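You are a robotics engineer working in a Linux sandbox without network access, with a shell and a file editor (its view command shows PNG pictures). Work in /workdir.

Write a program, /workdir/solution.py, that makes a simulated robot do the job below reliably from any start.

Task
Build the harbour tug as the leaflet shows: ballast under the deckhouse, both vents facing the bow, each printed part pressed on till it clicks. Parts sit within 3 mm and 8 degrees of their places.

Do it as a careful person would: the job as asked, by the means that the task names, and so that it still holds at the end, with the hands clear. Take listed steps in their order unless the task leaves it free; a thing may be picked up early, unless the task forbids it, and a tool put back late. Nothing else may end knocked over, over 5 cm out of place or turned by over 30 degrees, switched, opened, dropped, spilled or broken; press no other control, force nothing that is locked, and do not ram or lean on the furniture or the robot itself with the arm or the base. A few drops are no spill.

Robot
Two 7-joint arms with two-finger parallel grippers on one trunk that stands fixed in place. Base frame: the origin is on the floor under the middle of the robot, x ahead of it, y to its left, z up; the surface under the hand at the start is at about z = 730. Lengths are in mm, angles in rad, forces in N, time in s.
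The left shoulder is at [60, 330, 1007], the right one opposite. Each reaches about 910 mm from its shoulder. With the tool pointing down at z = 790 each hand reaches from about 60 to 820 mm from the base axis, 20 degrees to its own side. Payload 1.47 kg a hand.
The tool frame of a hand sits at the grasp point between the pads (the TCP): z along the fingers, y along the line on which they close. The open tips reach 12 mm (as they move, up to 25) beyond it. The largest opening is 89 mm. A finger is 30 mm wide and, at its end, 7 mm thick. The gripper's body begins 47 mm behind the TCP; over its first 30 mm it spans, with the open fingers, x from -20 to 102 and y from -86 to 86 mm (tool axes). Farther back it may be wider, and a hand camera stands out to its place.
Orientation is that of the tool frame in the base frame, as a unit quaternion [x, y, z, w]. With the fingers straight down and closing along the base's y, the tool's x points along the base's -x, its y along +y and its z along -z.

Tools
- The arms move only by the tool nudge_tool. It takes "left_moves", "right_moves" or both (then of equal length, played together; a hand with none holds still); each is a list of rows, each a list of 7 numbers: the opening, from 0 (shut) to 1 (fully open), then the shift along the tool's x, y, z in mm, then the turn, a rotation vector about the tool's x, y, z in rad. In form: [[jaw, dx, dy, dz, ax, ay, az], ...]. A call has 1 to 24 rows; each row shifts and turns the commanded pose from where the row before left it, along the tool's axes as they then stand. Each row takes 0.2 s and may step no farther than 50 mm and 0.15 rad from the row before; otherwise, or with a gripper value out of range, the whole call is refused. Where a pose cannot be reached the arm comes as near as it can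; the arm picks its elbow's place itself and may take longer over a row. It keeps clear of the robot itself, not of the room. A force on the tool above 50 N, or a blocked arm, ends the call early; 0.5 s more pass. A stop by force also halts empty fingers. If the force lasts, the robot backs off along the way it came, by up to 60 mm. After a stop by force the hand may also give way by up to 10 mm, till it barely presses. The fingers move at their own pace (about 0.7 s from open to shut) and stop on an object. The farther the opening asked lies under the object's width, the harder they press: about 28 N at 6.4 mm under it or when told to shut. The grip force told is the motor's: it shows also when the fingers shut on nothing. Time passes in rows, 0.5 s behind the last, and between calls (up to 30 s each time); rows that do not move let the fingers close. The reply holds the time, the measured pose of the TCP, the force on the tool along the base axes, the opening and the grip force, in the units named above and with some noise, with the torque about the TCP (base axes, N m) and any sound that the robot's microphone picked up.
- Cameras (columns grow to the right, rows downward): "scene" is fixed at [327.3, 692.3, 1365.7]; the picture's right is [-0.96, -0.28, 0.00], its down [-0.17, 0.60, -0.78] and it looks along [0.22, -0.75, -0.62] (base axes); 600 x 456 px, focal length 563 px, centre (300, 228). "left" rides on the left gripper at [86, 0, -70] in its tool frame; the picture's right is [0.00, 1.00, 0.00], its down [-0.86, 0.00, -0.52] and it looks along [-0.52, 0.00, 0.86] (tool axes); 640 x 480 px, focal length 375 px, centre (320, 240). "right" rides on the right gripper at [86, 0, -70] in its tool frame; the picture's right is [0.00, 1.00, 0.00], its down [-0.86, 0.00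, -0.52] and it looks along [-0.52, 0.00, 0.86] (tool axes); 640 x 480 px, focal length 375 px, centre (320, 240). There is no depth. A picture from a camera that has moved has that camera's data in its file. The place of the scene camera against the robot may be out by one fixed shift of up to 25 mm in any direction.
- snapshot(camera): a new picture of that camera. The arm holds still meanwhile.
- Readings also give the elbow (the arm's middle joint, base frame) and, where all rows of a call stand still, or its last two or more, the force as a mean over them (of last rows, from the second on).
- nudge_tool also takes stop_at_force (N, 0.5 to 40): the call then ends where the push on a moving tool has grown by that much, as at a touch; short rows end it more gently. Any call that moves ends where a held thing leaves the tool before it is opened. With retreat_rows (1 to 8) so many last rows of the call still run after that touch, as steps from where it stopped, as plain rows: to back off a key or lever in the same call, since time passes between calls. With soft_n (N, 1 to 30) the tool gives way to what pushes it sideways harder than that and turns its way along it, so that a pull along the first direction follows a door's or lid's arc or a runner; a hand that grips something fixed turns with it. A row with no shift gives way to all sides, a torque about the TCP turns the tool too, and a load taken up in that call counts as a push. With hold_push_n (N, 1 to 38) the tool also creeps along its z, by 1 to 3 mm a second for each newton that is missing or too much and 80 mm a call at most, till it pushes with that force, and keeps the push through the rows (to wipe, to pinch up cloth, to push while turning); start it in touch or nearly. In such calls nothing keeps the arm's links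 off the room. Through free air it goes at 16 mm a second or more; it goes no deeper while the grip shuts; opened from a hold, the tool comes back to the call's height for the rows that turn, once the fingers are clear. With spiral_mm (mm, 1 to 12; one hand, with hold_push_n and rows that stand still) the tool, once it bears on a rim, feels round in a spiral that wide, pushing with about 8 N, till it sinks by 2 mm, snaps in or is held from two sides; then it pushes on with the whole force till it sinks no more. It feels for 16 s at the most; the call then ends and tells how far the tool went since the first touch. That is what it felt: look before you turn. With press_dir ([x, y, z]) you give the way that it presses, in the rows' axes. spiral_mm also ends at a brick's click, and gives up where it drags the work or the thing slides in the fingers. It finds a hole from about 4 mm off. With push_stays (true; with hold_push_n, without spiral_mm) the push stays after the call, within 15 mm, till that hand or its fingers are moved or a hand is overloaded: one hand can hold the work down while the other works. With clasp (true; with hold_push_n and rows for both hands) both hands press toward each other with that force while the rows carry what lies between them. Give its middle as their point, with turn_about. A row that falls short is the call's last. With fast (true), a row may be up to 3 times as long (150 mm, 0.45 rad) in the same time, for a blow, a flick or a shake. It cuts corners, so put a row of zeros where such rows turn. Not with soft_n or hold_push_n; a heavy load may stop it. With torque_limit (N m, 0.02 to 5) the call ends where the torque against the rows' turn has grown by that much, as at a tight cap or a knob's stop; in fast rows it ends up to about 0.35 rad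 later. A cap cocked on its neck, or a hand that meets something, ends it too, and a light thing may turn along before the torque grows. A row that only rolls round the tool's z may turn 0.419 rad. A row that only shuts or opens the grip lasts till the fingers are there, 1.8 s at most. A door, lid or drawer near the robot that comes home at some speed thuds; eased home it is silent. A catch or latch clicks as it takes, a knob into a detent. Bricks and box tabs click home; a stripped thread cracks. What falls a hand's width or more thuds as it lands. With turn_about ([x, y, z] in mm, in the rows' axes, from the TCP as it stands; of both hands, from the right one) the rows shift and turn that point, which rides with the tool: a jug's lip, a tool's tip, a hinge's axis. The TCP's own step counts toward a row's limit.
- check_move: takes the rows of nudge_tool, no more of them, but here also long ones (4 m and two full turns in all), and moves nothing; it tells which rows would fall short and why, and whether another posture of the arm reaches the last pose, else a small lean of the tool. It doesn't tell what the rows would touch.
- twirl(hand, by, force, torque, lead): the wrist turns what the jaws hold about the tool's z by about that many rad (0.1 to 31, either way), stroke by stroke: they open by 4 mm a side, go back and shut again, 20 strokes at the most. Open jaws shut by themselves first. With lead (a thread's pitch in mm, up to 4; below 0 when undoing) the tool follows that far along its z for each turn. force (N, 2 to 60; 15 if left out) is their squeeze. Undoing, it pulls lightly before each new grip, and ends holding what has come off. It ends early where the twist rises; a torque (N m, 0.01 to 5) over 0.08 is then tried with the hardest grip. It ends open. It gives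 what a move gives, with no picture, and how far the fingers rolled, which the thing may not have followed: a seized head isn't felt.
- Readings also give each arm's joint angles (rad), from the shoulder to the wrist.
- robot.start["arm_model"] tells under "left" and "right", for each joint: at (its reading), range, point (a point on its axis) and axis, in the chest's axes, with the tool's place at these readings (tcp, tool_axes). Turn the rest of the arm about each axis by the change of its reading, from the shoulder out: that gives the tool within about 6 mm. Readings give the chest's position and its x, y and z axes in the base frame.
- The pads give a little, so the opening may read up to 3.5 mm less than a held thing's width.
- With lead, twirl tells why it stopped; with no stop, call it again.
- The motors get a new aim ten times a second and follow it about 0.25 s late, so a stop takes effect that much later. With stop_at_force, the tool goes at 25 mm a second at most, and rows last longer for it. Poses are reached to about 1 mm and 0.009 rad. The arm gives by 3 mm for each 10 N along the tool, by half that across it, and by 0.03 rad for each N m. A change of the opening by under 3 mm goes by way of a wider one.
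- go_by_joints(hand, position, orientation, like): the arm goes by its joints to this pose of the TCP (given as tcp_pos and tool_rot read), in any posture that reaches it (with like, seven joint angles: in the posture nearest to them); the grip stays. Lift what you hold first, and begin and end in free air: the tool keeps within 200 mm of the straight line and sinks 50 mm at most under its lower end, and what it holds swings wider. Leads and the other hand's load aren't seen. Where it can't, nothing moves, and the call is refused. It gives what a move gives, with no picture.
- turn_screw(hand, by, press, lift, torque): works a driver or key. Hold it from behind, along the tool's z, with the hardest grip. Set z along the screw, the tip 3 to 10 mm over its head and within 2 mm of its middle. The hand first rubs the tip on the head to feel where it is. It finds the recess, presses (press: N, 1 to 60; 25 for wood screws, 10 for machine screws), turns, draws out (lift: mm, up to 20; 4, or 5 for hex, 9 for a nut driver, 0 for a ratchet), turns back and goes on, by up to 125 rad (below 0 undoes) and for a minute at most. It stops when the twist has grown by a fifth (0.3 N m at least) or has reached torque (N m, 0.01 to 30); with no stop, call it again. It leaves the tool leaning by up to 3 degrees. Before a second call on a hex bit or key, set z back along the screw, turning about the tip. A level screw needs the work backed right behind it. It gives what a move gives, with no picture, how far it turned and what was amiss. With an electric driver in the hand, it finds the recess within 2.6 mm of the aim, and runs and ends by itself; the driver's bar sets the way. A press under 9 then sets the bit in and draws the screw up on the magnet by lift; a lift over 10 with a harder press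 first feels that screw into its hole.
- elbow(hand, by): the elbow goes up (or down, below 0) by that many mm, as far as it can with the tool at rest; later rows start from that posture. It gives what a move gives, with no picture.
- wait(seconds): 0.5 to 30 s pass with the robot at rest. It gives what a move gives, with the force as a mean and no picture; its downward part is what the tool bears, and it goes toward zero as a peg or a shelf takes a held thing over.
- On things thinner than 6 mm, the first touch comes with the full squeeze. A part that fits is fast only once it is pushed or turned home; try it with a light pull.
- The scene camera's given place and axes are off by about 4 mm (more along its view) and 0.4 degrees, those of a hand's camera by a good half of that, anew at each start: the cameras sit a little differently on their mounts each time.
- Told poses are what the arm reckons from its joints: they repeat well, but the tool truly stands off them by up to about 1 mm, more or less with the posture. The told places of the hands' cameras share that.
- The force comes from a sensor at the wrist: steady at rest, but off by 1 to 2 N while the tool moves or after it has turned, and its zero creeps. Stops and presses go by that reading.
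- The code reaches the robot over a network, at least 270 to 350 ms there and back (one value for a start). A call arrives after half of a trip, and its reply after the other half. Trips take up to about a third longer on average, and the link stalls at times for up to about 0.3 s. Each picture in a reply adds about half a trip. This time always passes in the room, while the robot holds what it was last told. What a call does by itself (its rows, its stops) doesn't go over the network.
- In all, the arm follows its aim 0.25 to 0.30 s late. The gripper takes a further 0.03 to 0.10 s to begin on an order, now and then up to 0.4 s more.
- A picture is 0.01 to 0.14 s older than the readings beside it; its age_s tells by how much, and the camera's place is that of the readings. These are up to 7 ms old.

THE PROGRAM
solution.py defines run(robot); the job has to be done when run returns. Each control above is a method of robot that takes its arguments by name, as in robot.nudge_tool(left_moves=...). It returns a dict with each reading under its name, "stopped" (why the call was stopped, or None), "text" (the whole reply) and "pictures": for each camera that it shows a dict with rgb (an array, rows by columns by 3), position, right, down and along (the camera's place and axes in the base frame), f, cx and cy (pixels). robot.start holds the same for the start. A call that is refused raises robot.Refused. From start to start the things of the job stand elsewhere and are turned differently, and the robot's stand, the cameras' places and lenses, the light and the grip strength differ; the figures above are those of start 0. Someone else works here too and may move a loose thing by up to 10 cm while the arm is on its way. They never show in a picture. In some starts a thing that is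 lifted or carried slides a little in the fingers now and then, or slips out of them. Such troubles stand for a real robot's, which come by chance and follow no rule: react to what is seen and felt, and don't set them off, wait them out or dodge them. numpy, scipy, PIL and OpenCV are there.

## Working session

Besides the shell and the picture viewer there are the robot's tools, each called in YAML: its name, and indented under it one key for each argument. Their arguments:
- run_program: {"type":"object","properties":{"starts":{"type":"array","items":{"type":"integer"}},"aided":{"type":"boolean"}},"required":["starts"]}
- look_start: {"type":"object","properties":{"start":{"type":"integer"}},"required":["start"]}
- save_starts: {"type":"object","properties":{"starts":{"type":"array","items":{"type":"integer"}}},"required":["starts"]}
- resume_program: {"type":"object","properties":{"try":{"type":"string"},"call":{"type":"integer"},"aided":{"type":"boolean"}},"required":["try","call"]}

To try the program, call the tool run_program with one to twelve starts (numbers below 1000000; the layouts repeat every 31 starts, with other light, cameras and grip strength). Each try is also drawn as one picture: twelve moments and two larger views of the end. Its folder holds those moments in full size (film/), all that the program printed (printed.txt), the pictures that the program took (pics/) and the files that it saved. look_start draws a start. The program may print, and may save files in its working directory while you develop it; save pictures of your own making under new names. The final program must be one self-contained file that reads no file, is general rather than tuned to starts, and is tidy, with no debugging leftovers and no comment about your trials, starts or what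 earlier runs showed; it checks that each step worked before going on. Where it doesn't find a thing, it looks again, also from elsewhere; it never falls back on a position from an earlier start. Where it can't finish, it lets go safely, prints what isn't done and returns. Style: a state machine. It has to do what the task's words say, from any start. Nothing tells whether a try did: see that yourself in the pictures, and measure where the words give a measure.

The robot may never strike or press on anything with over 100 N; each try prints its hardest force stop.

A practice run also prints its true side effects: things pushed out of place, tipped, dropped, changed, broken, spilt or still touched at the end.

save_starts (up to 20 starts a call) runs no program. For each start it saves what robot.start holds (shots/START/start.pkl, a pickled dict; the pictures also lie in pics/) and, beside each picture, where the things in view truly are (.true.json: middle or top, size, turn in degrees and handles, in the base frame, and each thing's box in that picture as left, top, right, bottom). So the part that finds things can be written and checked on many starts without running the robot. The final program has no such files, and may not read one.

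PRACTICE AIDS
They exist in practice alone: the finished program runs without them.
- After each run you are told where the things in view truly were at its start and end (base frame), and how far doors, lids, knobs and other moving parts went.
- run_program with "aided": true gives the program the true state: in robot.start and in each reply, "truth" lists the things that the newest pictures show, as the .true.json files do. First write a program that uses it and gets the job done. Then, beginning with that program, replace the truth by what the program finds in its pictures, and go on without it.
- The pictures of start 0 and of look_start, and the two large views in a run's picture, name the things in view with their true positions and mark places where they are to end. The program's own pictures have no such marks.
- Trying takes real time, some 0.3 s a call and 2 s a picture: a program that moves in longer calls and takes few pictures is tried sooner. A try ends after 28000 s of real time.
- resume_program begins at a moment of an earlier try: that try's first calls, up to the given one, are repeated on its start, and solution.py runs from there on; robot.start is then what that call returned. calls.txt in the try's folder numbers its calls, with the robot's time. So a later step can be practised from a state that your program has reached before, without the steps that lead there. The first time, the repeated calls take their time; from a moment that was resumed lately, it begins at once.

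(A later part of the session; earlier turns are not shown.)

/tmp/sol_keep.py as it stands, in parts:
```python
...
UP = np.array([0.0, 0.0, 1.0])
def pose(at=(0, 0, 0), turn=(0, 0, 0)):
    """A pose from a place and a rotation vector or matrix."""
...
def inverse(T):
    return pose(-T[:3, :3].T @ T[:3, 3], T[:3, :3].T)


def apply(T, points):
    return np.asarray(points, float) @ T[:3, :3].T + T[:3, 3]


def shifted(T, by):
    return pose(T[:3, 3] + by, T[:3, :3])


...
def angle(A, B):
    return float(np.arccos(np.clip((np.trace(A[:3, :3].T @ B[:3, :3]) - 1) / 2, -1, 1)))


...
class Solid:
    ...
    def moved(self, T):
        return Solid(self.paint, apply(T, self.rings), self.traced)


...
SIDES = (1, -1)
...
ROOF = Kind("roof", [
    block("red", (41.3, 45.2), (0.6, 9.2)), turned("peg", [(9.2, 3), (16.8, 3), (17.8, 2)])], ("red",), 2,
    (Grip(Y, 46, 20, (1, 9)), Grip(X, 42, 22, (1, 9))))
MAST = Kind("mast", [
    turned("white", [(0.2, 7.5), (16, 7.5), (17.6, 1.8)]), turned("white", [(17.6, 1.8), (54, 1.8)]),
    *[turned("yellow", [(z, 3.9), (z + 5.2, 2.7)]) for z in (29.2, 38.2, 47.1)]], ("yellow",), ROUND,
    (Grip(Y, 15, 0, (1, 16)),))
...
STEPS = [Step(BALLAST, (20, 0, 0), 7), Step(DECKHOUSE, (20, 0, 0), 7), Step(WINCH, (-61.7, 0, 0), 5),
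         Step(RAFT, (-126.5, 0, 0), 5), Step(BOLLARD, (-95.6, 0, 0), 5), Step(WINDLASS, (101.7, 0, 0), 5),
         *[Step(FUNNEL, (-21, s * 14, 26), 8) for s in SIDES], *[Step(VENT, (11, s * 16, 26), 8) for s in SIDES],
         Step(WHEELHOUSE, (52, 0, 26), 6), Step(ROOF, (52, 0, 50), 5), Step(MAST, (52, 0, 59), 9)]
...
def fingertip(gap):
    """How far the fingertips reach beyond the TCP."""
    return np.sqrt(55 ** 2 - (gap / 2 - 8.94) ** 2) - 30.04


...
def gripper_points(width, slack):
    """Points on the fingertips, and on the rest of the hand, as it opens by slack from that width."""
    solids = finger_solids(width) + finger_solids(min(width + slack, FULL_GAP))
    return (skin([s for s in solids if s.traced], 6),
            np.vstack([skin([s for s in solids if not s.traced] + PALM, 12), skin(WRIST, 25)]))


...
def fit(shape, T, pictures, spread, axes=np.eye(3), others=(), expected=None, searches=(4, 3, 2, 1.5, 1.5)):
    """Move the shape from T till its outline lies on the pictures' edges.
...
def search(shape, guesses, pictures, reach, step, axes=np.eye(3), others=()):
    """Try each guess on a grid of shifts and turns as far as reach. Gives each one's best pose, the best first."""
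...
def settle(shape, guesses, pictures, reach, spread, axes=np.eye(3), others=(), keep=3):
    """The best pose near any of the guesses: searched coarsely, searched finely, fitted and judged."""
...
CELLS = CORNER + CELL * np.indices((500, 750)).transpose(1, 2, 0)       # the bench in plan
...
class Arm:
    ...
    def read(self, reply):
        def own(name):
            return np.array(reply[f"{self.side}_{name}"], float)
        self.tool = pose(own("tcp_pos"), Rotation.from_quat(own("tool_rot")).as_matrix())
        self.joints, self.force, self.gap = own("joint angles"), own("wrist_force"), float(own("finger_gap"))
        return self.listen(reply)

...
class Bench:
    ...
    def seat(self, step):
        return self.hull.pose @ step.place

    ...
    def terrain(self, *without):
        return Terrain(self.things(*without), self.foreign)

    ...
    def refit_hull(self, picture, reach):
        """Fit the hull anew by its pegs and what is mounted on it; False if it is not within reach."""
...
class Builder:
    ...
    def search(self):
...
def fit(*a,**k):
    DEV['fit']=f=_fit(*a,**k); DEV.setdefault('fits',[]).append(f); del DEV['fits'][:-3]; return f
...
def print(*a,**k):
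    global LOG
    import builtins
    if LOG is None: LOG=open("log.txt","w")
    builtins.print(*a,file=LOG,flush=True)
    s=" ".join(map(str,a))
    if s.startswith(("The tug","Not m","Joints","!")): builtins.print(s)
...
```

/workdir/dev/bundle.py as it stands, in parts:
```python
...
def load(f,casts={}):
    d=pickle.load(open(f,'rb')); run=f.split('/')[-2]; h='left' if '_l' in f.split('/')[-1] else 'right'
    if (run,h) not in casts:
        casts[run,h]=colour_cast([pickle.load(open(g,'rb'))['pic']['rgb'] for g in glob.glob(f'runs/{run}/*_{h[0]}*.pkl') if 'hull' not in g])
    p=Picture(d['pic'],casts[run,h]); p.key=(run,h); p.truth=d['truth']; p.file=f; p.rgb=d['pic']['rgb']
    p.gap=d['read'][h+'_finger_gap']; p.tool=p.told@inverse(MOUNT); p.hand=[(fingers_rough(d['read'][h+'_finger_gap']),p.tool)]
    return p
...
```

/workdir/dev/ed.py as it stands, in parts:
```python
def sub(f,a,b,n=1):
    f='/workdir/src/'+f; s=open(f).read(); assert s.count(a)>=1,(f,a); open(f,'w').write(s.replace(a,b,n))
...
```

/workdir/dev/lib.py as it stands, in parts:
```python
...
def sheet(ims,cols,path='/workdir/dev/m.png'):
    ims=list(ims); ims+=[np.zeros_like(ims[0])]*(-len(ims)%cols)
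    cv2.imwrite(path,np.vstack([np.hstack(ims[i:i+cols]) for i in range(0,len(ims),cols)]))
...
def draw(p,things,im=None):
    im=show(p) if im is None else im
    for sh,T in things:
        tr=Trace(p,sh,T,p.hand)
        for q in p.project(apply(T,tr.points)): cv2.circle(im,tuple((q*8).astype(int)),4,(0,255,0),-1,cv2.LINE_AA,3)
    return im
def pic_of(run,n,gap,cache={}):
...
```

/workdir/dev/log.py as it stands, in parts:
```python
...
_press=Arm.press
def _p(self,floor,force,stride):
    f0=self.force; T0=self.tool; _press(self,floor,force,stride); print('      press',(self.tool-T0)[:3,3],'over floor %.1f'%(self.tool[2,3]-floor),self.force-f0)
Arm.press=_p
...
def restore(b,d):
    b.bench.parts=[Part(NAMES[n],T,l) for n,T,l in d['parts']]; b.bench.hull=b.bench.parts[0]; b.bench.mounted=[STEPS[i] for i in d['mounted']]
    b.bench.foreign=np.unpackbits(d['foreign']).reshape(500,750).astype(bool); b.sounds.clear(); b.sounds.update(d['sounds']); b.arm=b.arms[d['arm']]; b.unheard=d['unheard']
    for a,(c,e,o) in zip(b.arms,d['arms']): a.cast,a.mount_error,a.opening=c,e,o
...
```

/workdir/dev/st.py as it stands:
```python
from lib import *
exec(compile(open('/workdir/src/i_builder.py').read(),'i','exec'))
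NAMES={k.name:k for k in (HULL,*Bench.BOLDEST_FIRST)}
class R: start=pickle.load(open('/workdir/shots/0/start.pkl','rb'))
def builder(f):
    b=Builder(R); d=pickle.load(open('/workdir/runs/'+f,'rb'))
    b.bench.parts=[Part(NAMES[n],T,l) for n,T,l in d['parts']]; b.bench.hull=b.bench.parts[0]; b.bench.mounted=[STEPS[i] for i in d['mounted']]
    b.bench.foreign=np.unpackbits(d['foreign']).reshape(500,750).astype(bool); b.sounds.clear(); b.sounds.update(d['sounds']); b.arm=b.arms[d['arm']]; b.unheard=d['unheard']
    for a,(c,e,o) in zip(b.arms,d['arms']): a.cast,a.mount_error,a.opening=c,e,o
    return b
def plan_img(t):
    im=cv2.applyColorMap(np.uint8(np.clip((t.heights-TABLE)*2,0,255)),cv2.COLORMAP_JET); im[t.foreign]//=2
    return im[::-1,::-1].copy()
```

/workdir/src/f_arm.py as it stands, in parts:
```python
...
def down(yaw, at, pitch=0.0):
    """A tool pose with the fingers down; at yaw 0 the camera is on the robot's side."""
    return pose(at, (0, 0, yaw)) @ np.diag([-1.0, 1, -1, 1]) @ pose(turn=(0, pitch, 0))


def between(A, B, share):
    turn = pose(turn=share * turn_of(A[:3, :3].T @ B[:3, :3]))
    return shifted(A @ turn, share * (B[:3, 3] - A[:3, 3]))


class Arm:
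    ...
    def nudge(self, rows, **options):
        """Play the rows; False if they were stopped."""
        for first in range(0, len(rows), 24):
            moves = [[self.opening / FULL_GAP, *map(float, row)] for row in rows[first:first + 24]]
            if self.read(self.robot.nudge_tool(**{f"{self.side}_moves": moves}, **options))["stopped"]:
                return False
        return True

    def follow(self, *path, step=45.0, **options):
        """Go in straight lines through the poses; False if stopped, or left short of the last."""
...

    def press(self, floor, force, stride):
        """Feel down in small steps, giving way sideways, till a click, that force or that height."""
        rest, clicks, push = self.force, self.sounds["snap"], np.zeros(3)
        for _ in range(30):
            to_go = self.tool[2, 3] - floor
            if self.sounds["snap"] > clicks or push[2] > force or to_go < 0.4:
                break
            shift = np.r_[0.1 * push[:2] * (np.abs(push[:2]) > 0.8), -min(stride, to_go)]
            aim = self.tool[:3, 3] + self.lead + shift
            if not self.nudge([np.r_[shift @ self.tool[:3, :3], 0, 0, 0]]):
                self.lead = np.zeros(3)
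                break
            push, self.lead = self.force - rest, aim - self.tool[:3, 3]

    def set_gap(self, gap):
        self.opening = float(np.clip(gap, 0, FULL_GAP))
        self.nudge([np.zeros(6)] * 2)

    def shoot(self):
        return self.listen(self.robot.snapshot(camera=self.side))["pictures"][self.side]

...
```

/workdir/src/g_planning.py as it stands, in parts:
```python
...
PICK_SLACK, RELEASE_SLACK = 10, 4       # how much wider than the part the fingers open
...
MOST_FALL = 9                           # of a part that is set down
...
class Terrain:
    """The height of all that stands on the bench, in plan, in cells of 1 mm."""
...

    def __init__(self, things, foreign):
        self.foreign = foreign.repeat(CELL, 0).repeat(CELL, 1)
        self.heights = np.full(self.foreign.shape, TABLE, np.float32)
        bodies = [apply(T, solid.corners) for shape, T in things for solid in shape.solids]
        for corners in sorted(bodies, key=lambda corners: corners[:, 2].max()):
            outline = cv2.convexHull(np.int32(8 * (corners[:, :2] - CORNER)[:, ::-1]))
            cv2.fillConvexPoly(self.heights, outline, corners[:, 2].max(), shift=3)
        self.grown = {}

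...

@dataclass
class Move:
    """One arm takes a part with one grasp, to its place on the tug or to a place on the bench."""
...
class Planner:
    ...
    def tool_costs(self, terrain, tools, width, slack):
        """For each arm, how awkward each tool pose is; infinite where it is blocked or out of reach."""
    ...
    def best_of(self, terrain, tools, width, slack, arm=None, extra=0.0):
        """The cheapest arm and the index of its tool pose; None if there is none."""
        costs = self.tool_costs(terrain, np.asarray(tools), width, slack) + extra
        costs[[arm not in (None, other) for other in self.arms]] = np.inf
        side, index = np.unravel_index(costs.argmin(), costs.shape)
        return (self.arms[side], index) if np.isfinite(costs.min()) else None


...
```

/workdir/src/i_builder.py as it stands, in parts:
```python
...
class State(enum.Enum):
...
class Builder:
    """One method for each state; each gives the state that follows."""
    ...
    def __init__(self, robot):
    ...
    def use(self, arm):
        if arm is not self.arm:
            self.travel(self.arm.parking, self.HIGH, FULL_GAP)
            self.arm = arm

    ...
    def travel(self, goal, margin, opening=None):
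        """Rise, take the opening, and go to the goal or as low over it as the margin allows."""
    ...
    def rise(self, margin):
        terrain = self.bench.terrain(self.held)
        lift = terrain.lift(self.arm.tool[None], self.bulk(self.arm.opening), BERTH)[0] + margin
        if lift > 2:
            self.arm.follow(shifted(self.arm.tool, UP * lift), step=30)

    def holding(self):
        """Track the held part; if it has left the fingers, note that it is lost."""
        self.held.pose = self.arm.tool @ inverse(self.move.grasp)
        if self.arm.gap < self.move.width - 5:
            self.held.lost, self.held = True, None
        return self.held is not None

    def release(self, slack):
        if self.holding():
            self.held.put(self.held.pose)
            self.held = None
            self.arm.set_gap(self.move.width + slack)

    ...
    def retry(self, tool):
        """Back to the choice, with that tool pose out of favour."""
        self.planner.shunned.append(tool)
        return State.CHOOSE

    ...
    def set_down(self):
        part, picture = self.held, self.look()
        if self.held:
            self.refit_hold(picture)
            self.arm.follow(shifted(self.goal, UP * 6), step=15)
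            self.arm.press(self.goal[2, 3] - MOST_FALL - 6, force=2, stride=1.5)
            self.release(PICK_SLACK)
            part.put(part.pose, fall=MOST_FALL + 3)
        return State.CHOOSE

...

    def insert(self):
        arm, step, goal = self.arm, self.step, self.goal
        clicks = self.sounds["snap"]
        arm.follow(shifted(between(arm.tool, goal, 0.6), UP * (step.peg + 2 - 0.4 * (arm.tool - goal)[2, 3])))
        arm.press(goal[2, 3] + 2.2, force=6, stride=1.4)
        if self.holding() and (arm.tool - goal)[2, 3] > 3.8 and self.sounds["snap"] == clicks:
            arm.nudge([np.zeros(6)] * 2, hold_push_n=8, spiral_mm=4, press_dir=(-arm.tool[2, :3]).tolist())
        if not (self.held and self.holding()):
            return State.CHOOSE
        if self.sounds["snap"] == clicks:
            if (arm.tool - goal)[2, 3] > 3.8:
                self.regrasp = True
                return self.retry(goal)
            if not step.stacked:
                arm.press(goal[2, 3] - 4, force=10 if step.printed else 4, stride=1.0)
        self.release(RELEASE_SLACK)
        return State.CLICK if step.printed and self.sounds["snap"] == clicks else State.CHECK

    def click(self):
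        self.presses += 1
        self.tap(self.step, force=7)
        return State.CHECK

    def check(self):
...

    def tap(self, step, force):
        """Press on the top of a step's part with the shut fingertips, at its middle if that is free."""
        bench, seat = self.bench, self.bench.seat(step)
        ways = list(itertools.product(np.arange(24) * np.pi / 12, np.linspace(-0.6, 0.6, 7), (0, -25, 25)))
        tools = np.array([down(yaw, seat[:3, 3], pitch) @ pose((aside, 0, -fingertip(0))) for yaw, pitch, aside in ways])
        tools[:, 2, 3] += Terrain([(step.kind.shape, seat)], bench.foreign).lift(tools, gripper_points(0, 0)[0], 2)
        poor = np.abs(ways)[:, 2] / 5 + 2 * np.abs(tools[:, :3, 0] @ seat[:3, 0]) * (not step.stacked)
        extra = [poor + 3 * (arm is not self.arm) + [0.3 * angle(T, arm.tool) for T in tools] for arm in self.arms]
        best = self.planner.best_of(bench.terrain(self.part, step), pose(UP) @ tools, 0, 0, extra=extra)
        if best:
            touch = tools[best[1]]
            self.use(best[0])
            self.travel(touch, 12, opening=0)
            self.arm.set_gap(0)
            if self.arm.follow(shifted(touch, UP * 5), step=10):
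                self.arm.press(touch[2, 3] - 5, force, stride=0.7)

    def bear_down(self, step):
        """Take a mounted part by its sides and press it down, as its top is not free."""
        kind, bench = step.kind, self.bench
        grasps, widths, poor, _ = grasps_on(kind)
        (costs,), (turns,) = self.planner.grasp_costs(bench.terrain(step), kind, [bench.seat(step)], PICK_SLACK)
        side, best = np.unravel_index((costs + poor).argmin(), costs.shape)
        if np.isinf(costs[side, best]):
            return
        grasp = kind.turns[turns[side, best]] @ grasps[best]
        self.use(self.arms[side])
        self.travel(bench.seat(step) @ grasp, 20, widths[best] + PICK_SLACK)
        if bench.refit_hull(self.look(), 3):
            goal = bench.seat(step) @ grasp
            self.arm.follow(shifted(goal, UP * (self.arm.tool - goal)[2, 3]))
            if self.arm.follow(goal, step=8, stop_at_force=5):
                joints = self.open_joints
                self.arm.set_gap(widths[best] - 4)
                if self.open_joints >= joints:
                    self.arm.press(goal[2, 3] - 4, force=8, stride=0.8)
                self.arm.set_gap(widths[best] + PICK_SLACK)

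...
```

resume_program:
  try: "034_start236"
  call: 679
  aided: true

```text
start 236: the program ran to its end; ended at 1211 s after 19 calls; force stops 0; side effects: none; picture: runs/035_start236/film.png
truly, at the start (base frame, mm): tug hull middle [570.0, 168.0, 757.0], turned -92.0 degrees; ballast block middle [425.0, 254.0, 739.0], turned 175.0 degrees; deckhouse middle [730.0, 166.0, 747.0], turned -17.0 degrees; towing winch middle [747.0, 306.0, 744.0], turned 62.0 degrees; towing bollard middle [634.0, 446.0, 743.0], turned -20.0 degrees; life raft middle [746.0, 479.0, 742.0], turned 49.0 degrees; anchor windlass middle [790.0, 68.0, 741.0], turned -38.0 degrees; tug funnel middle [458.0, 143.0, 750.0], turned 95.0 degrees; tug funnel middle [443.0, -20.0, 750.0], turned -53.0 degrees; cowl vent middle [684.0, -198.0, 744.0], turned 160.0 degrees; cowl vent middle [767.0, -82.0, 744.0], turned 127.0 degrees; wheelhouse middle [698.0, 61.0, 744.0], turned -20.0 degrees; wheelhouse roof middle [397.0, 111.0, 739.0], turned 87.0 degrees; lamp mast middle [484.0, -239.0, 757.0], turned -134.0 degrees; corner post middle [536.0, -319.0, 766.0], turned 82.0 degrees; corner post middle [530.0, -381.0, 766.0], turned -96.0 degrees
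truly, at the end (base frame, mm): tug hull middle [569.0, 168.0, 757.0], turned -92.0 degrees; ballast block middle [569.0, 148.0, 781.0], turned -92.0 degrees; deckhouse middle [569.0, 148.0, 789.0], turned -92.0 degrees; towing winch middle [572.0, 230.0, 787.0], turned -92.0 degrees; towing bollard middle [573.0, 264.0, 785.0], turned 88.0 degrees; life raft middle [574.0, 295.0, 784.0], turned 88.0 degrees; anchor windlass middle [566.0, 66.0, 784.0], turned 87.0 degrees; tug funnel middle [556.0, 189.0, 818.0], turned -113.0 degrees; tug funnel middle [584.0, 188.0, 818.0], turned -14.0 degrees; cowl vent middle [585.0, 156.0, 812.0], turned -92.0 degrees; cowl vent middle [553.0, 157.0, 812.0], turned -92.0 degrees; wheelhouse middle [567.0, 116.0, 813.0], turned 88.0 degrees; wheelhouse roof middle [567.0, 116.0, 831.0], turned -92.0 degrees; lamp mast middle [567.0, 116.0, 860.0], turned 113.0 degrees; harbour tug leaflet middle [921.0, 231.0, 863.0], turned -89.0 degrees; corner post middle [536.0, -319.0, 766.0], turned 82.0 degrees
.51, 14.29, 88.0]
[{'name': 'lamp mast', 'centre': [567.0, 115.0, 874.0], 'size': [15.0, 15.0, 54.0], 'yaw': 111.0, 'tilt': 0, 'foot_top_z': [847.0, 901.0]}] [{'name': 'wheelhouse roof', 'centre': [568.0, 116.0, 831.0], 'size': [42.0, 46.0, 18.0], 'yaw': -92.0, 'tilt': 0, 'foot_top_z': [822.0, 840.0]}]
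f z871.0 [-0.5  0.8  0.6] {} | deck [19.99, 0.7, 59.0] whee [52.0, 0.82, 83.0] roof [52.0, 0.82, 101.0] mast [52.07, -1.18, 140.0] vent [11.43, 16.41, 82.0] vent [11.55, -15.61, 82.0] funn [-20.53, -13.72, 88.0] funn [-20.51, 14.29, 88.0]
p0 z870.3 [-0.7  0.9  0.8] {} | deck [19.99, 0.7, 59.0] whee [52.0, 0.82, 83.0] roof [52.0, 0.82, 101.0] mast [52.07, -1.18, 138.0] vent [11.43, 16.41, 82.0] vent [11.55, -15.61, 82.0] funn [-20.53, -13.72, 88.0] funn [-20.51, 14.29, 88.0]
p1 z869.1 [-0.6  1.   0.6] {} | deck [19.99, 0.7, 59.0] whee [52.0, 0.82, 83.0] roof [52.0, 0.82, 101.0] mast [52.07, -1.18, 137.0] vent [11.43, 16.41, 82.0] vent [11.55, -15.61, 82.0] funn [-20.53, -13.72, 88.0] funn [-20.51, 14.29, 88.0]
p2 z868.0 [-0.1  0.9  2.2] {} | deck [19.99, 0.7, 59.0] whee [52.0, 0.82, 83.0] roof [52.0, 0.82, 101.0] mast [52.04, -0.18, 136.0] vent [11.43, 16.41, 82.0] vent [11.55, -15.61, 82.0] funn [-20.53, -13.72, 88.0] funn [-20.51, 14.29, 88.0]
p3 z865.7 [1.6 1.1 1.3] {} | deck [19.99, 0.7, 59.0] whee [52.0, 0.82, 83.0] roof [52.0, 0.82, 101.0] mast [52.04, -0.18, 134.0] vent [11.43, 16.41, 82.0] vent [11.55, -15.61, 82.0] funn [-20.53, -13.72, 88.0] funn [-20.51, 14.29, 88.0]
p4 z864.9 [0.8 1.2 1.3] {'pop': 1} | deck [19.99, 0.7, 59.0] whee [52.04, -0.18, 83.0] roof [52.04, -0.18, 102.0] mast [52.07, -1.18, 133.0] vent [11.43, 16.41, 82.0] vent [11.55, -15.61, 82.0] funn [-20.53, -13.72, 88.0] funn [-20.51, 14.29, 88.0]
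p5 z863.5 [0.  1.  1.1] {'pop': 1} | deck [19.99, 0.7, 59.0] whee [52.04, -0.18, 83.0] roof [52.04, -0.18, 102.0] mast [52.07, -1.18, 132.0] vent [11.43, 16.41, 82.0] vent [11.55, -15.61, 82.0] funn [-20.53, -13.72, 88.0] funn [-20.51, 14.29, 88.0]
p6 z862.0 [0.1 0.9 1.8] {'pop': 1} | deck [19.99, 0.7, 59.0] whee [52.04, -0.18, 83.0] roof [52.04, -0.18, 101.0] mast [52.04, -0.18, 130.0] vent [11.43, 16.41, 82.0] vent [11.55, -15.61, 82.0] funn [-20.53, -13.72, 88.0] funn [-20.51, 14.29, 88.0]
rel z861.5 [-0.7  0.7  0.5] {'pop': 1} | deck [19.99, 0.7, 59.0] whee [52.04, -0.18, 83.0] roof [52.04, -0.18, 101.0] mast [52.04, -0.18, 130.0] vent [11.43, 16.41, 82.0] vent [11.55, -15.61, 82.0] funn [-20.53, -13.72, 88.0] funn [-20.51, 14.29, 88.0]
```

```bash
cd /workdir; python - <<'E'
import glob,re
for f in sorted(glob.glob('runs/0[23][0-9]_*/log.txt')):
    L=open(f).read().split('\n'); h='';mv=''
    for i,l in enumerate(L):
        if l[:1].isupper(): h=l.split(' call')[0]
        if ' move ' in l: mv=l.strip()
        if 'heard' in l and 'pop' in l.split(']')[0]:
            print(f[5:17],h,'|',re.sub(r'at \[.*?\]','',mv)[:110],'|',L[i-1].strip()[:12],'/',L[i+1].strip()[:8],l.strip()[8:])
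E
echo; grep -h -A1 "heard: snap" runs/03[34]_*/log.txt | grep -c press; python - <<'E'
import glob,re,collections,numpy as np
D=collections.defaultdict(list)
for f in sorted(glob.glob('/workdir/runs/03[34]_*/log.txt')):
    h=''
    for l in open(f):
        if l[:1].isupper(): h=' '.join(l.split()[:2])
        m=re.match(r'\s+press \[(.*?)\] over floor (\S+) \[(.*?)\]',l)
        if m and h.split()[0] in('INSERT','CLICK'): D[h].append(np.r_[np.array(m[1].split(),float),float(m[2]),np.array(m[3].split(),float)])
np.set_printoptions(precision=1,suppress=True,linewidth=200)
for h,v in sorted(D.items()):
    v=np.array(v); print(h,len(v),'lateral',np.sort(np.hypot(v[:,0],v[:,1]))[-6:],'over',np.percentile(v[:,3],[0,50,100]),'fz',np.percentile(v[:,6],[0,50,100]))
E
```

```text
025_start22/ INSERT vent t=612 | move left 13 mounts cost 2.4  tilt 0 grasp [ 0.1  0.  27.1] [ 0.  0. -1.] | press [ 0.8  / CLICK ve  pop'] [-0.6  0.5  1.8]
025_start6/l INSERT vent t=744 | move right 13 mounts cost 3.4  tilt 12 grasp [ 5.   0.  30.4] [ 0.2  0.  -1. ] | press [ 0.   / CLICK ve  pop'] [0.  0.1 0.2]
025_start6/l RESEAT wheelhouse t=765 | move right 13 mounts cost 3.4  tilt 12 grasp [ 5.   0.  30.4] [ 0.2  0.  -1. ] | press [ 0.4  / ['heard:  pop'] [-0.2 -0.1  1.5]
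025_start8/l INSERT winch t=211 | move left 30.0 mounts cost 0.8  tilt 0 grasp [ 0.8  0.  35.7] [ 0.  0. -1.] | press [-0.2  / CHECK wi  pop'] [1.2 1.1 0.7]
026_start8/l  |  | ! 12.2 13.2  / ! 19 18.  pop'] [1.1 0.9 0.3]
027_start8/l  |  |  / ! 16.6 1  pop'] [1.3 1.  0.3]
027_start8/l  |  | ! 16 16.1 0. / ! 30 29.  pop, pop'] [ 0.2 -1.   1.8]
028_start8/l  |  |  / ['heard:  pop'] [1.1 1.  0.6]
028_start8/l  |  | ['heard: sna / ['heard:  pop'] [1.1 1.  0.4]
028_start8/l  |  | ['heard: sna / ['heard:  pop, pop'] [1.1 1.2 0.4]
029_start8/l  |  |  / ! releas  pop'] [1.2 1.  0.4]
032_start184 CARRY windlass t=1161 | move right 18 [450.  110.  729.5] cost 13.5  tilt 36 grasp [ 0.  23.5 30.6] [-0.  -0.9 -0.5] up [-0.1  0.4  0. | move right 1 / CHOOSE w  pop'] [ 0.  -0.2 -0.2]
034_start218 INSERT vent t=973 | move right 13 mounts cost 3.4  tilt 12 grasp [ 5.4  0.  30. ] [-0.2  0.  -1. ] up [0. 0. 1.] | press [ 0.2  / CLICK ve  pop'] [-0.2  0.1  0. ]
034_start218 INSERT mast t=1253 | move left 15 mounts cost 1.1  tilt 0 grasp [-0.4 -0.2 29.5] [-0. -0. -1.] up [0. 0. 1.] | INSERT mast  / press [   pop'] [-0.1 -1.8 -0.2]
034_start236 INSERT vent t=913 | move left 13 mounts cost 5.3  tilt 36 grasp [ 6.9  0.  31.8] [-0.6  0.  -0.8] up [0. 0. 1.] | press [ 0.2  / CLICK ve  pop'] [ 0.7 -1.6  1.4]
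034_start236 INSERT mast t=1194 | move right 15 mounts cost 1.1  tilt 0 grasp [ 0.   0.5 28.4] [-0. -0. -1.] up [0. 0. 1.] | INSERT mast  / press [   pop'] [0.1 1.3 1. ]
035_start236  |  |  /   pop'] [0.8 1.2 1.3]

132
CLICK bollard 1 lateral [0.8] over [4.7 4.7 4.7] fz [7.2 7.2 7.2]
CLICK funnel 22 lateral [0.7 0.7 0.7 0.9 1.2 1.2] over [4.  6.  6.8] fz [0.5 2.5 3.4]
CLICK mast 11 lateral [0.3 0.4 0.4 0.4 0.4 0.5] over [6.4 7.5 7.7] fz [0.  1.4 2.2]
CLICK roof 11 lateral [0.4 0.5 0.6 0.6 0.6 0.9] over [5.6 6.4 7.3] fz [0.9 2.4 3. ]
CLICK vent 22 lateral [0.6 0.7 0.7 0.8 1.  1.2] over [4.4 6.  7.2] fz [1.2 1.9 2.8]
CLICK wheelhouse 11 lateral [0.3 0.5 0.5 0.7 0.7 1.1] over [5.1 6.  6.5] fz [1.4 2.8 3.1]
CLICK winch 1 lateral [0.7] over [4.7 4.7 4.7] fz [8.1 8.1 8.1]
CLICK windlass 1 lateral [1.3] over [6.5 6.5 6.5] fz [7.8 7.8 7.8]
INSERT ballast 22 lateral [0.3 0.3 0.4 0.6 1.1 1.7] over [-0.7  1.4  6.4] fz [-0.4  3.4  6.1]
INSERT bollard 22 lateral [0.6 0.6 0.8 0.8 1.  1.3] over [-0.8  1.3  4.2] fz [-0.6  0.8  6.9]
INSERT deckhouse 23 lateral [0.5 0.5 0.5 0.6 0.8 1. ] over [-0.8  3.2  5. ] fz [-0.7  1.5  6.5]
INSERT funnel 22 lateral [0.5 0.6 0.7 0.8 1.1 1.6] over [-0.7 -0.2  0.4] fz [-0.8  0.1  1. ]
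INSERT mast 11 lateral [0.5 0.5 0.6 0.7 0.8 1.1] over [-0.4  0.1  0.4] fz [0.1 0.3 1.8]
INSERT raft 22 lateral [0.5 0.5 0.6 0.9 0.9 1.1] over [-0.7  1.9  4.6] fz [-0.6  0.8  4.4]
INSERT roof 11 lateral [0.4 0.5 0.5 0.6 0.7 0.8] over [-1.5 -0.3  0.4] fz [-0.2  0.1  1.8]
INSERT vent 22 lateral [0.6 0.6 0.7 0.9 0.9 1. ] over [-0.5 -0.1  0.4] fz [-0.4  0.   1.2]
INSERT wheelhouse 11 lateral [0.4 0.5 0.5 0.5 0.6 0.9] over [-1.1 -0.4  0.4] fz [-0.3 -0.1  0.3]
INSERT winch 20 lateral [0.6 0.7 0.7 0.7 0.8 0.9] over [-1.5  0.3  5.1] fz [-0.5  1.5  4.1]
INSERT windlass 24 lateral [0.8 0.8 1.2 1.2 1.8 2.1] over [-1.9  1.3  4.9] fz [-0.2  1.1 12. ]
```

```bash
cd /workdir; for r in 026 027 028 029; do echo == $r; tail -12 runs/${r}_start8/solution.py | cut -c1-200; cat runs/${r}_start8/log.txt | cut -c1-150 | head -30; done
```

```text
== 026
def restore(b,d):
    b.bench.parts=[Part(NAMES[n],T,l) for n,T,l in d['parts']]; b.bench.hull=b.bench.parts[0]; b.bench.mounted=[STEPS[i] for i in d['mounted']]
    b.bench.foreign=np.unpackbits(d['foreign']).reshape(500,750).astype(bool); b.sounds.clear(); b.sounds.update(d['sounds']); b.arm=b.arms[d['arm']]; b.unheard=d['unheard']
    for a,(c,e,o) in zip(b.arms,d['arms']): a.cast,a.mount_error,a.opening=c,e,o
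Builder.run=_loop

def run(robot):
    b=Builder(robot); a=b.arm=b.arms[1]
    print('!',a.gap,a.force,a.tool[:3,3],robot.start['left_finger_force'])
    for g in (9,12.2,19):
        r=robot.nudge_tool(left_moves=[[g/88.8,0,0,0,0,0,0]]*2); a.read(r)
        print('!',g,a.gap,r['left_finger_force'],a.force,a.tool[:3,3],dict(b.sounds),r['time'])
! 13.2 [1.3 0.9 0.3] [459.9 127.1 826.8] 22.2
! 9 13.2 13.4 [1.3 1.  0.4] [459.9 126.9 827.8] {} 843.5
! 12.2 13.2 2.5 [1.4 1.  0.2] [460.  127.  826.6] {} 844.7
       ['heard: pop'] [1.1 0.9 0.3]
! 19 18.7 0.1 [1.1 0.9 0.3] [460.1 127.  827.8] {'pop': 1} 846.2
== 027
def restore(b,d):
    b.bench.parts=[Part(NAMES[n],T,l) for n,T,l in d['parts']]; b.bench.hull=b.bench.parts[0]; b.bench.mounted=[STEPS[i] for i in d['mounted']]
    b.bench.foreign=np.unpackbits(d['foreign']).reshape(500,750).astype(bool); b.sounds.clear(); b.sounds.update(d['sounds']); b.arm=b.arms[d['arm']]; b.unheard=d['unheard']
    for a,(c,e,o) in zip(b.arms,d['arms']): a.cast,a.mount_error,a.opening=c,e,o
Builder.run=_loop

def run(robot):
    b=Builder(robot); a=b.arm=b.arms[1]
    for g in (16.6,23,16,25,16,27,16,30):
        r=robot.nudge_tool(left_moves=[[g/88.8,0,0,0,0,0,0]]*2); a.read(r)
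        print('!',g,a.gap,r['left_finger_force'],a.force,a.tool[:3,3],dict(b.sounds),r['time'])
        if g in (25,30): a.shoot()
       ['heard: pop'] [1.3 1.  0.3]
! 16.6 16.8 0.0 [1.3 1.  0.3] [460.  126.9 827.8] {'pop': 1} 843.5
! 23 22.8 0.0 [1.3 0.8 0.5] [460.  127.  826.7] {'pop': 1} 844.9
! 16 15.6 0.1 [1.1 1.  0.5] [460.  126.9 826.8] {'pop': 1} 846.4
! 25 24.5 0.0 [1.1 0.6 0.5] [460.  126.9 826.8] {'pop': 1} 848.0
! 16 15.6 0.1 [1.  1.  0.2] [460.  126.9 826.8] {'pop': 1} 849.9
       ['heard: snap'] [ 0.4 -1.4  0.4]
! 27 25.9 0.0 [ 0.4 -1.4  0.4] [459.6 126.1 827. ] {'pop': 1, 'snap': 1} 851.4
! 16 16.1 0.1 [1.1 1.2 0.3] [459.6 126.8 827.1] {'pop': 1, 'snap': 1} 852.9
       ['heard: pop, pop'] [ 0.2 -1.   1.8]
! 30 29.5 0.1 [ 0.2 -1.   1.8] [459.7 126.3 827.9] {'pop': 3, 'snap': 1} 854.4
== 028
    b=Builder(robot); a=b.arm=b.arms[1]
    def go(g,n=2):
        r=robot.nudge_tool(left_moves=[[g/88.8,0,0,0,0,0,0]]*n); a.read(r); return r
    out={}
    for k in range(28):
        name,seq=[('ramp',(9,12.2,15.3)),('15',(15,)),('19',(19,)),('14',(14.2,))][k%4]
        go(0); s0=dict(b.sounds); p=b.sounds['pop']; zs=[]
        for g in seq: go(g); zs.append(round(a.tool[2,3]-826,1))
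        out.setdefault(name,[]).append((b.sounds['pop']-p,a.gap,zs[-1],b.sounds['snap']-b.sounds['pop']))
        if b.sounds['pop']>b.sounds['snap']: go(23); go(26.6); go(20)
    for k,v in out.items(): print('!',k,v)
    go(19)
       ['heard: pop'] [1.1 1.  0.6]
       ['heard: snap'] [ 1.5 -1.7 -0.2]
       ['heard: pop'] [1.1 1.  0.4]
       ['heard: snap'] [ 0.3 -1.2  0.5]
       ['heard: pop, pop'] [1.1 1.2 0.4]
       ['heard: snap'] [-0.3 -0.9  0.8]
! ramp [(0, 14.9, np.float64(1.0), 0), (0, 15.6, np.float64(1.4), 0), (0, 15.6, np.float64(1.7), 0), (0, 15.6, np.float64(1.0), -2), (0, 15.1, np.floa
! 15 [(1, 14.9, np.float64(1.0), -1), (1, 15.1, np.float64(1.5), -1), (0, 14.4, np.float64(1.7), 0), (0, 14.9, np.float64(1.2), -2), (0, 14.9, np.floa
! 19 [(0, 18.7, np.float64(1.4), 0), (0, 18.7, np.float64(1.4), -1), (0, 18.7, np.float64(1.6), 0), (0, 18.7, np.float64(1.5), -2), (0, 18.7, np.float
! 14 [(0, 14.4, np.float64(1.4), 0), (0, 14.4, np.float64(1.7), 0), (2, 13.9, np.float64(1.6), -2), (0, 13.9, np.float64(1.6), -1), (0, 14.9, np.float
== 029
    b.bench.foreign=np.unpackbits(d['foreign']).reshape(500,750).astype(bool); b.sounds.clear(); b.sounds.update(d['sounds']); b.arm=b.arms[d['arm']]; b.unheard=d['unheard']
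    for a,(c,e,o) in zip(b.arms,d['arms']): a.cast,a.mount_error,a.opening=c,e,o
Builder.run=_loop

def run(robot):
    b=Builder(robot); restore(b,pickle.load(open('/workdir/runs/021_start8/state_0449.pkl','rb')))
    a=b.arm=b.arms[1]; b.part=[p for p in b.bench.parts if p.kind is VENT][0]; b.part.pose=b.bench.seat(STEPS[9])
    a.set_gap(19); print('! released',dict(b.sounds))
    b.bench.parts.remove(b.part); b.bench.mounted.append(STEPS[9])
    b.tap(STEPS[8],2.5); print('! vent1',dict(b.sounds))
    b.tap(STEPS[9],7); print('! vent2',dict(b.sounds))
    b.bear_down(STEPS[1]); print('! deckhouse',dict(b.sounds)); b.rise(50)
       ['heard: pop'] [1.2 1.  0.4]
! released {'snap': 8, 'pop': 1}
       ['heard: snap'] [2.3 1.4 2.7]
      press [ 0.5 -0.1 -2.9] over floor 6.6 [1.2 0.4 2.5]
! vent1 {'snap': 9, 'pop': 1}
       ['heard: snap'] [1.3 1.1 2.2]
      press [ 0.4  0.1 -3.9] over floor 6.4 [-0.1  0.4  1.8]
! vent2 {'snap': 10, 'pop': 1}
      hull [-0.2 -0.6 -0.1 -0.1  0.3 -0.3] 0.71/628 True
      press [-0.1 -0.1  0. ] over floor 4.6 [-0.6 -0.8  8.5]
! deckhouse {'snap': 10, 'pop': 1}
```

```bash
cd /workdir; cat > dev/h4.py <<'E'
from st import *
import re
ims=[]
for run in sorted(glob.glob('/workdir/runs/03[34]_*')):
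    run=os.path.basename(run); txt=open(f'/workdir/runs/{run}/log.txt').read()
    m=re.search(r'CHOOSE mast t=\d+ call=(\d+).*?INSERT mast t=\d+ call=\d+ pic=(\d+)(.*?)CHECK',txt,re.S)
    if not m: continue
    b=builder(f'{run}/state_{int(m[1]):04d}.pkl'); n=int(m[2]); bench=b.bench
    g=np.array(re.findall(r'grasp \[(.*?)\]',txt[m.start():m.end()])[-1].split(),float)
    out=[]
    mast=[p for p in bench.parts if p.kind is MAST][0]
    for k in (n-1,n):
        p=pic_of(run,k,14.8)
        T=pose(p.tool[:3,3]-g*(0,0,1)); f=settle(MAST.shape,[T],[p],(1,1,3,0,0,0),(.5,.5,2,.01,.01,.01)); mast.pose=f.pose
        bench.refit_hull(p,9 if k<n else 0); seat=bench.seat(STEPS[11])
        r=fit(ROOF.shape,seat,[p],(2,2,1,.005,.005,.03),others=[(MAST.shape,f.pose)])
        loc=lambda v:(p.tool[:3,:3].T@v).round(1)
        out.append(f"roof-seat {loc((r.pose-seat)[:3,3])} {r.score:.2f} mast-roof {loc((f.pose-r.pose)[:3,3])}")
    print(run,*out,'POP' if 'heard: pop' in m[3] else '')
    if 'heard: pop' in m[3] or len(ims)<2: ims.append(cv2.resize(draw(p,[(ROOF.shape,seat),(MAST.shape,f.pose)])[60:360,170:470],(600,600),interpolation=cv2.INTER_CUBIC))
sheet(ims,2)
E
cd dev; OMP_NUM_THREADS=1 python h4.py
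```

```text
033_start189 roof-seat [-0.3  0.   0.3] 0.56 mast-roof [ 14.4   0.4 -34.7] roof-seat [-0.3  0.3  0.7] 0.79 mast-roof [  9.   -0.8 -25.2] 
033_start211 roof-seat [-0.1  0.  -0.2] 0.76 mast-roof [ -1.9  -1.  -39.3] roof-seat [-0.3  0.  -0.1] 0.73 mast-roof [ -1.4  -0.3 -29.8] 
033_start213 roof-seat [-0.6  0.2  0.6] 0.74 mast-roof [ -0.1  -1.1 -41.6] roof-seat [-0.5  0.2  0.3] 0.71 mast-roof [  0.6  -1.2 -31.3] 
034_start217 roof-seat [-0.6  0.1  0.9] 0.78 mast-roof [  0.5  -0.4 -41.8] roof-seat [-0.6  0.1  0.8] 0.78 mast-roof [  0.8   0.2 -32.2] 
034_start218 roof-seat [-0.8  0.3  0.9] 0.72 mast-roof [  1.5   0.4 -41.3] roof-seat [-1.   0.3  1.1] 0.75 mast-roof [  1.4  -0.6 -33.2] POP
034_start222 roof-seat [ 0.4 -0.1 -0.4] 0.57 mast-roof [  4.9  -0.7 -36.4] roof-seat [ 0.2 -0.1 -0.1] 0.67 mast-roof [  1.9  -1.8 -25.4] 
034_start228 roof-seat [-0.4  0.2  0.4] 0.80 mast-roof [  0.7  -0.9 -41.2] roof-seat [-0.5  0.2  0.4] 0.80 mast-roof [ -0.4  -0.7 -30.9] 
034_start229 roof-seat [-0.6  0.1  1.1] 0.82 mast-roof [ -1.4  -0.1 -41.3] roof-seat [-0.7  0.1  1. ] 0.81 mast-roof [  0.9   0.1 -32. ] 
034_start232 roof-seat [-0.4 -0.   0.3] 0.57 mast-roof [ -0.3   0.4 -40.8] roof-seat [-0.3 -0.   0. ] 0.59 mast-roof [  0.7   0.1 -30.8] 
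034_start236 roof-seat [-1.2  0.1  1.6] 0.74 mast-roof [  1.9  -0.9 -43.1] roof-seat [-1.1  0.1  1.3] 0.76 mast-roof [ -0.4   0.5 -30.8] POP
034_start246 roof-seat [-0.3 -0.1  0.4] 0.75 mast-roof [  0.1   0.3 -42.6] roof-seat [-0.4 -0.1  0.3] 0.78 mast-roof [  0.4  -0.4 -30.8] 
```

View /workdir/dev/m.png

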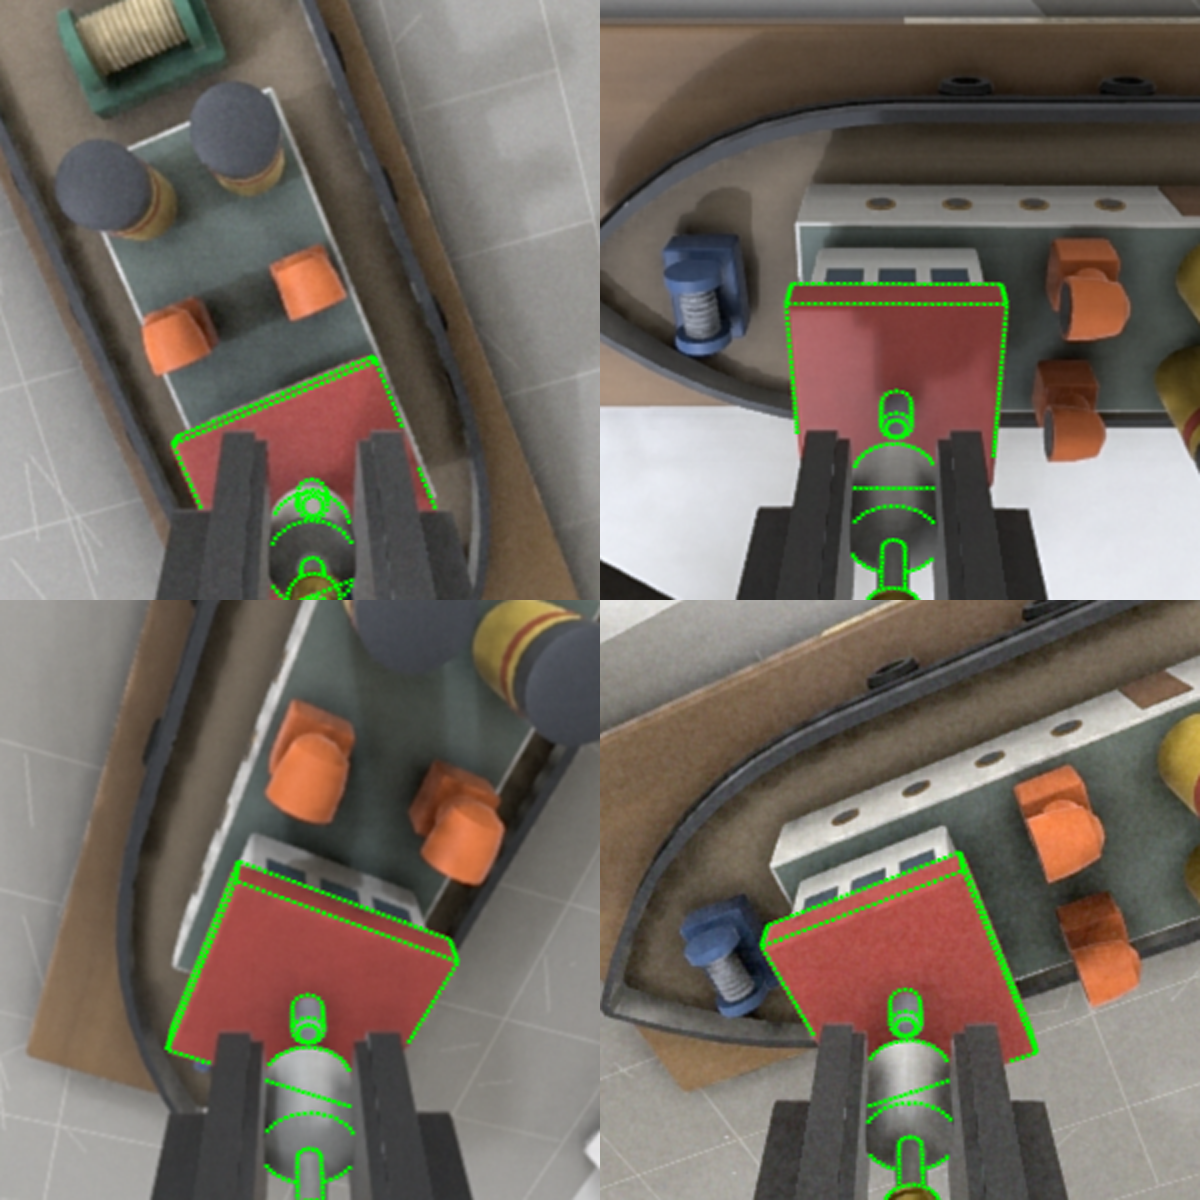

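```bash
cd /workdir; cp -r src src_v4; python - <<'E'
import sys; sys.path.insert(0,'dev')
from ed import *
s=open('src/f_arm.py').read()
a=s.index("    def press(self"); b=s.index("    def set_gap")
s=s[:a]+'''    def press(self, goal, beyond, force, stride, way=-UP):
        """Feel along the way in small steps, yielding sideways, till a click, that force, or so far beyond the goal."""
        rest, clicks, push = self.force, self.sounds["snap"], np.zeros(3)
        for _ in range(30):
            to_go, against = (goal - self.tool)[:3, 3] @ way + beyond, -push @ way
            if self.sounds["snap"] > clicks or against > force or to_go < 0.4:
                break
            aside = push + against * way
            shift = 0.1 * aside * (np.abs(aside) > 0.8) + min(stride, to_go) * way
            aim = self.tool[:3, 3] + self.lead + shift
            if not self.nudge([np.r_[shift @ self.tool[:3, :3], 0, 0, 0]]):
                self.lead = np.zeros(3)
                break
            push, self.lead = self.force - rest, aim - self.tool[:3, 3]

'''+s[b:]
open('src/f_arm.py','w').write(s)
sub('i_builder.py','self.arm.press(self.goal[2, 3] - MOST_FALL - 6, force=2, stride=1.5)','self.arm.press(self.goal, MOST_FALL + 6, force=2, stride=1.5)')
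sub('i_builder.py','self.arm.press(goal[2, 3] - 4, force=8, stride=0.8)','self.arm.press(goal, 4, force=8, stride=0.8)')
s=open('src/i_builder.py').read()
a=s.index("    def insert(self"); b=s.index("    def click")
s=s[:a]+'''    def insert(self):
        """Set the part on its peg. On the deck it is pressed home; higher up it is let go early, lest it pry."""
        arm, step, goal = self.arm, self.step, self.goal
        clicks, short = self.sounds["snap"], max(2.2, (step.peg - 4) * step.stacked)

        def blocked():
            return self.sounds["snap"] == clicks and (arm.tool - goal)[2, 3] > short + 1.6

        arm.follow(shifted(between(arm.tool, goal, 0.6), UP * (step.peg + 2 - 0.4 * (arm.tool - goal)[2, 3])))
        arm.press(goal, -short, force=6, stride=1.4)
        if self.holding() and blocked():
            arm.nudge([np.zeros(6)] * 2, hold_push_n=8, spiral_mm=4, press_dir=(-arm.tool[2, :3]).tolist())
        if not (self.held and self.holding()):
            return State.CHOOSE
        if blocked():
            self.regrasp = True
            return self.retry(goal)
        if self.sounds["snap"] == clicks and not step.stacked:
            arm.press(goal, 4, force=10 if step.printed else 4, stride=1.0)
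        self.release(RELEASE_SLACK)
        return State.CLICK if step.printed and self.sounds["snap"] == clicks else State.CHECK

'''+s[b:]
a=s.index("    def tap(self"); b=s.index("    def bear_down")
s=s[:a]+'''    def tap(self, step, force):
        """Press on a step's part with the shut fingertips: on its top or, where that is covered, on a wall."""
        tools, ways, poor = touches(step, self.bench.seat(step))
        starts = np.array([shifted(T, -way * (1 if way[2] else 6)) for T, way in zip(tools, ways)])
        extra = [poor + 3 * (arm is not self.arm) + [0.3 * angle(T, arm.tool) for T in tools] for arm in self.arms]
        best = self.planner.best_of(self.bench.terrain(self.part, step), starts, 0, 0, extra=extra)
        if best:
            touch, way = tools[best[1]], ways[best[1]]
            self.use(best[0])
            self.travel(starts[best[1]], 12, opening=0)
            self.arm.set_gap(0)
            if self.arm.follow(shifted(touch, -6 * way), step=10):
                self.arm.press(touch, 5, force if way[2] else force / 2, 0.7 if way[2] else 0.5, way)

'''+s[b:]
open('src/i_builder.py','w').write(s)
sub('g_planning.py','''@dataclass
class Move:''','''def touches(step, seat):
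    """Tool poses at which the shut fingertips touch a seated part, the way to press at each, and how poor it is."""
    tips, found = gripper_points(0, 0)[0], []
    for yaw, pitch, aside in itertools.product(np.arange(24) * np.pi / 12, np.linspace(-0.6, 0.6, 7), (0, -25, 25)):
        tool = down(yaw, seat[:3, 3], pitch) @ pose((aside, 0, -fingertip(0)))
        found.append((tool, -UP, abs(aside) / 5 + 2 * abs(tool[:3, 0] @ seat[:3, 0]) * (not step.stacked)))
    lifts = Terrain([(step.kind.shape, seat)]).lift(np.array([tool for tool, _, _ in found]), tips, 2)
    for (tool, _, _), lift in zip(found, lifts):
        tool[2, 3] += lift
    body = step.kind.solids[0].moved(seat)
    for way, side in itertools.product(np.round(-body.normals[:4] * (1, 1, 0), 3), SIDES):
        tool = down(np.arctan2(*-side * way[1::-1]), body.corners.mean(0), 0.55 * side)
        lead = apply(tool, tips)[np.argmax(apply(tool, tips) @ way)]
        found.append((shifted(tool, tool[:3, 3] - lead - way * np.ptp(body.corners @ way) / 2), way, 15))
    return tuple(map(np.array, zip(*found)))


@dataclass
class Move:''')
sub('g_planning.py','def __init__(self, things, foreign):\n','def __init__(self, things, foreign=np.zeros(CELLS.shape[:2], bool)):\n')
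sub('../dev/log.py','''def _p(self,floor,force,stride):
    f0=self.force; T0=self.tool; _press(self,floor,force,stride); print('      press',(self.tool-T0)[:3,3],'over floor %.1f'%(self.tool[2,3]-floor),self.force-f0)''','''def _p(self,goal,beyond,force,stride,way=-UP):
    f0=self.force; T0=self.tool; _press(self,goal,beyond,force,stride,way); print('      press',(self.tool-T0)[:3,3],'over floor %.1f'%((goal-self.tool)[:3,3]@way+beyond),self.force-f0)''')
E
cat > dev/x8.py <<'E'

def run(robot):
    b=Builder(robot); restore(b,pickle.load(open('/workdir/runs/034_start236/state_0698.pkl','rb')))
    b.part=None; b.arm.opening=0
    b.tap(STEPS[10],2.5); print('! wheelhouse',dict(b.sounds)); b.arm.shoot(); robot.snapshot(camera='scene')
    if b.open_joints: b.tap(STEPS[10],6); print('! wheelhouse',dict(b.sounds))
    b.rise(50)
E
cat > dev/h5.py <<'E'
from st import *
b=builder('034_start236/state_0698.pkl'); step=STEPS[10]; seat=b.bench.seat(step)
tools,ways,poor=touches(step,seat)
starts = np.array([shifted(T, -way * (1 if way[2] else 6)) for T, way in zip(tools, ways)])
c=b.planner.tool_costs(b.bench.terrain(step),starts,0,0)
print(np.isfinite(c[:,:-8]).sum()); print(c[:,-8:])
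for T,w in zip(tools[-8:],ways[-8:]):
    pts=apply(inverse(seat)@T,gripper_points(0,0)[0]); wl=seat[:3,:3].T@w
    print(wl,pts[np.argmax(pts@wl)],(seat[:3,:3].T@T[:3,2]))
E
cd dev; OMP_NUM_THREADS=1 python h5.py; cd ..; dev/mk.sh src/[a-i]_*.py dev/log.py dev/x8.py
```

```text
0
[[ inf  inf  inf  inf 2.41 2.46  inf  inf]
 [ inf  inf  inf  inf 2.41 2.46  inf  inf]]
[-0.   -1.    0.01] [ 0.   19.89 12.14] [ 0.   -0.53 -0.85]
[-0.   -1.    0.01] [-5.35 19.89 12.13] [ 0.   -0.53 -0.85]
[ 1. -0.  0.] [-17.86   0.    12.21] [ 0.52 -0.   -0.85]
[ 1. -0.  0.] [-17.86   0.    12.21] [ 0.52 -0.   -0.85]
[ 0.    1.   -0.01] [ -3.   -19.89  12.35] [ 0.    0.52 -0.86]
[ 0.    1.   -0.01] [ -0.   -19.89  12.36] [ 0.    0.52 -0.86]
[-1.  0. -0.] [17.86 -8.35 12.34] [-0.52 -0.   -0.85]
[-1.  0. -0.] [17.86 -8.35 12.34] [-0.52 -0.   -0.85]
```

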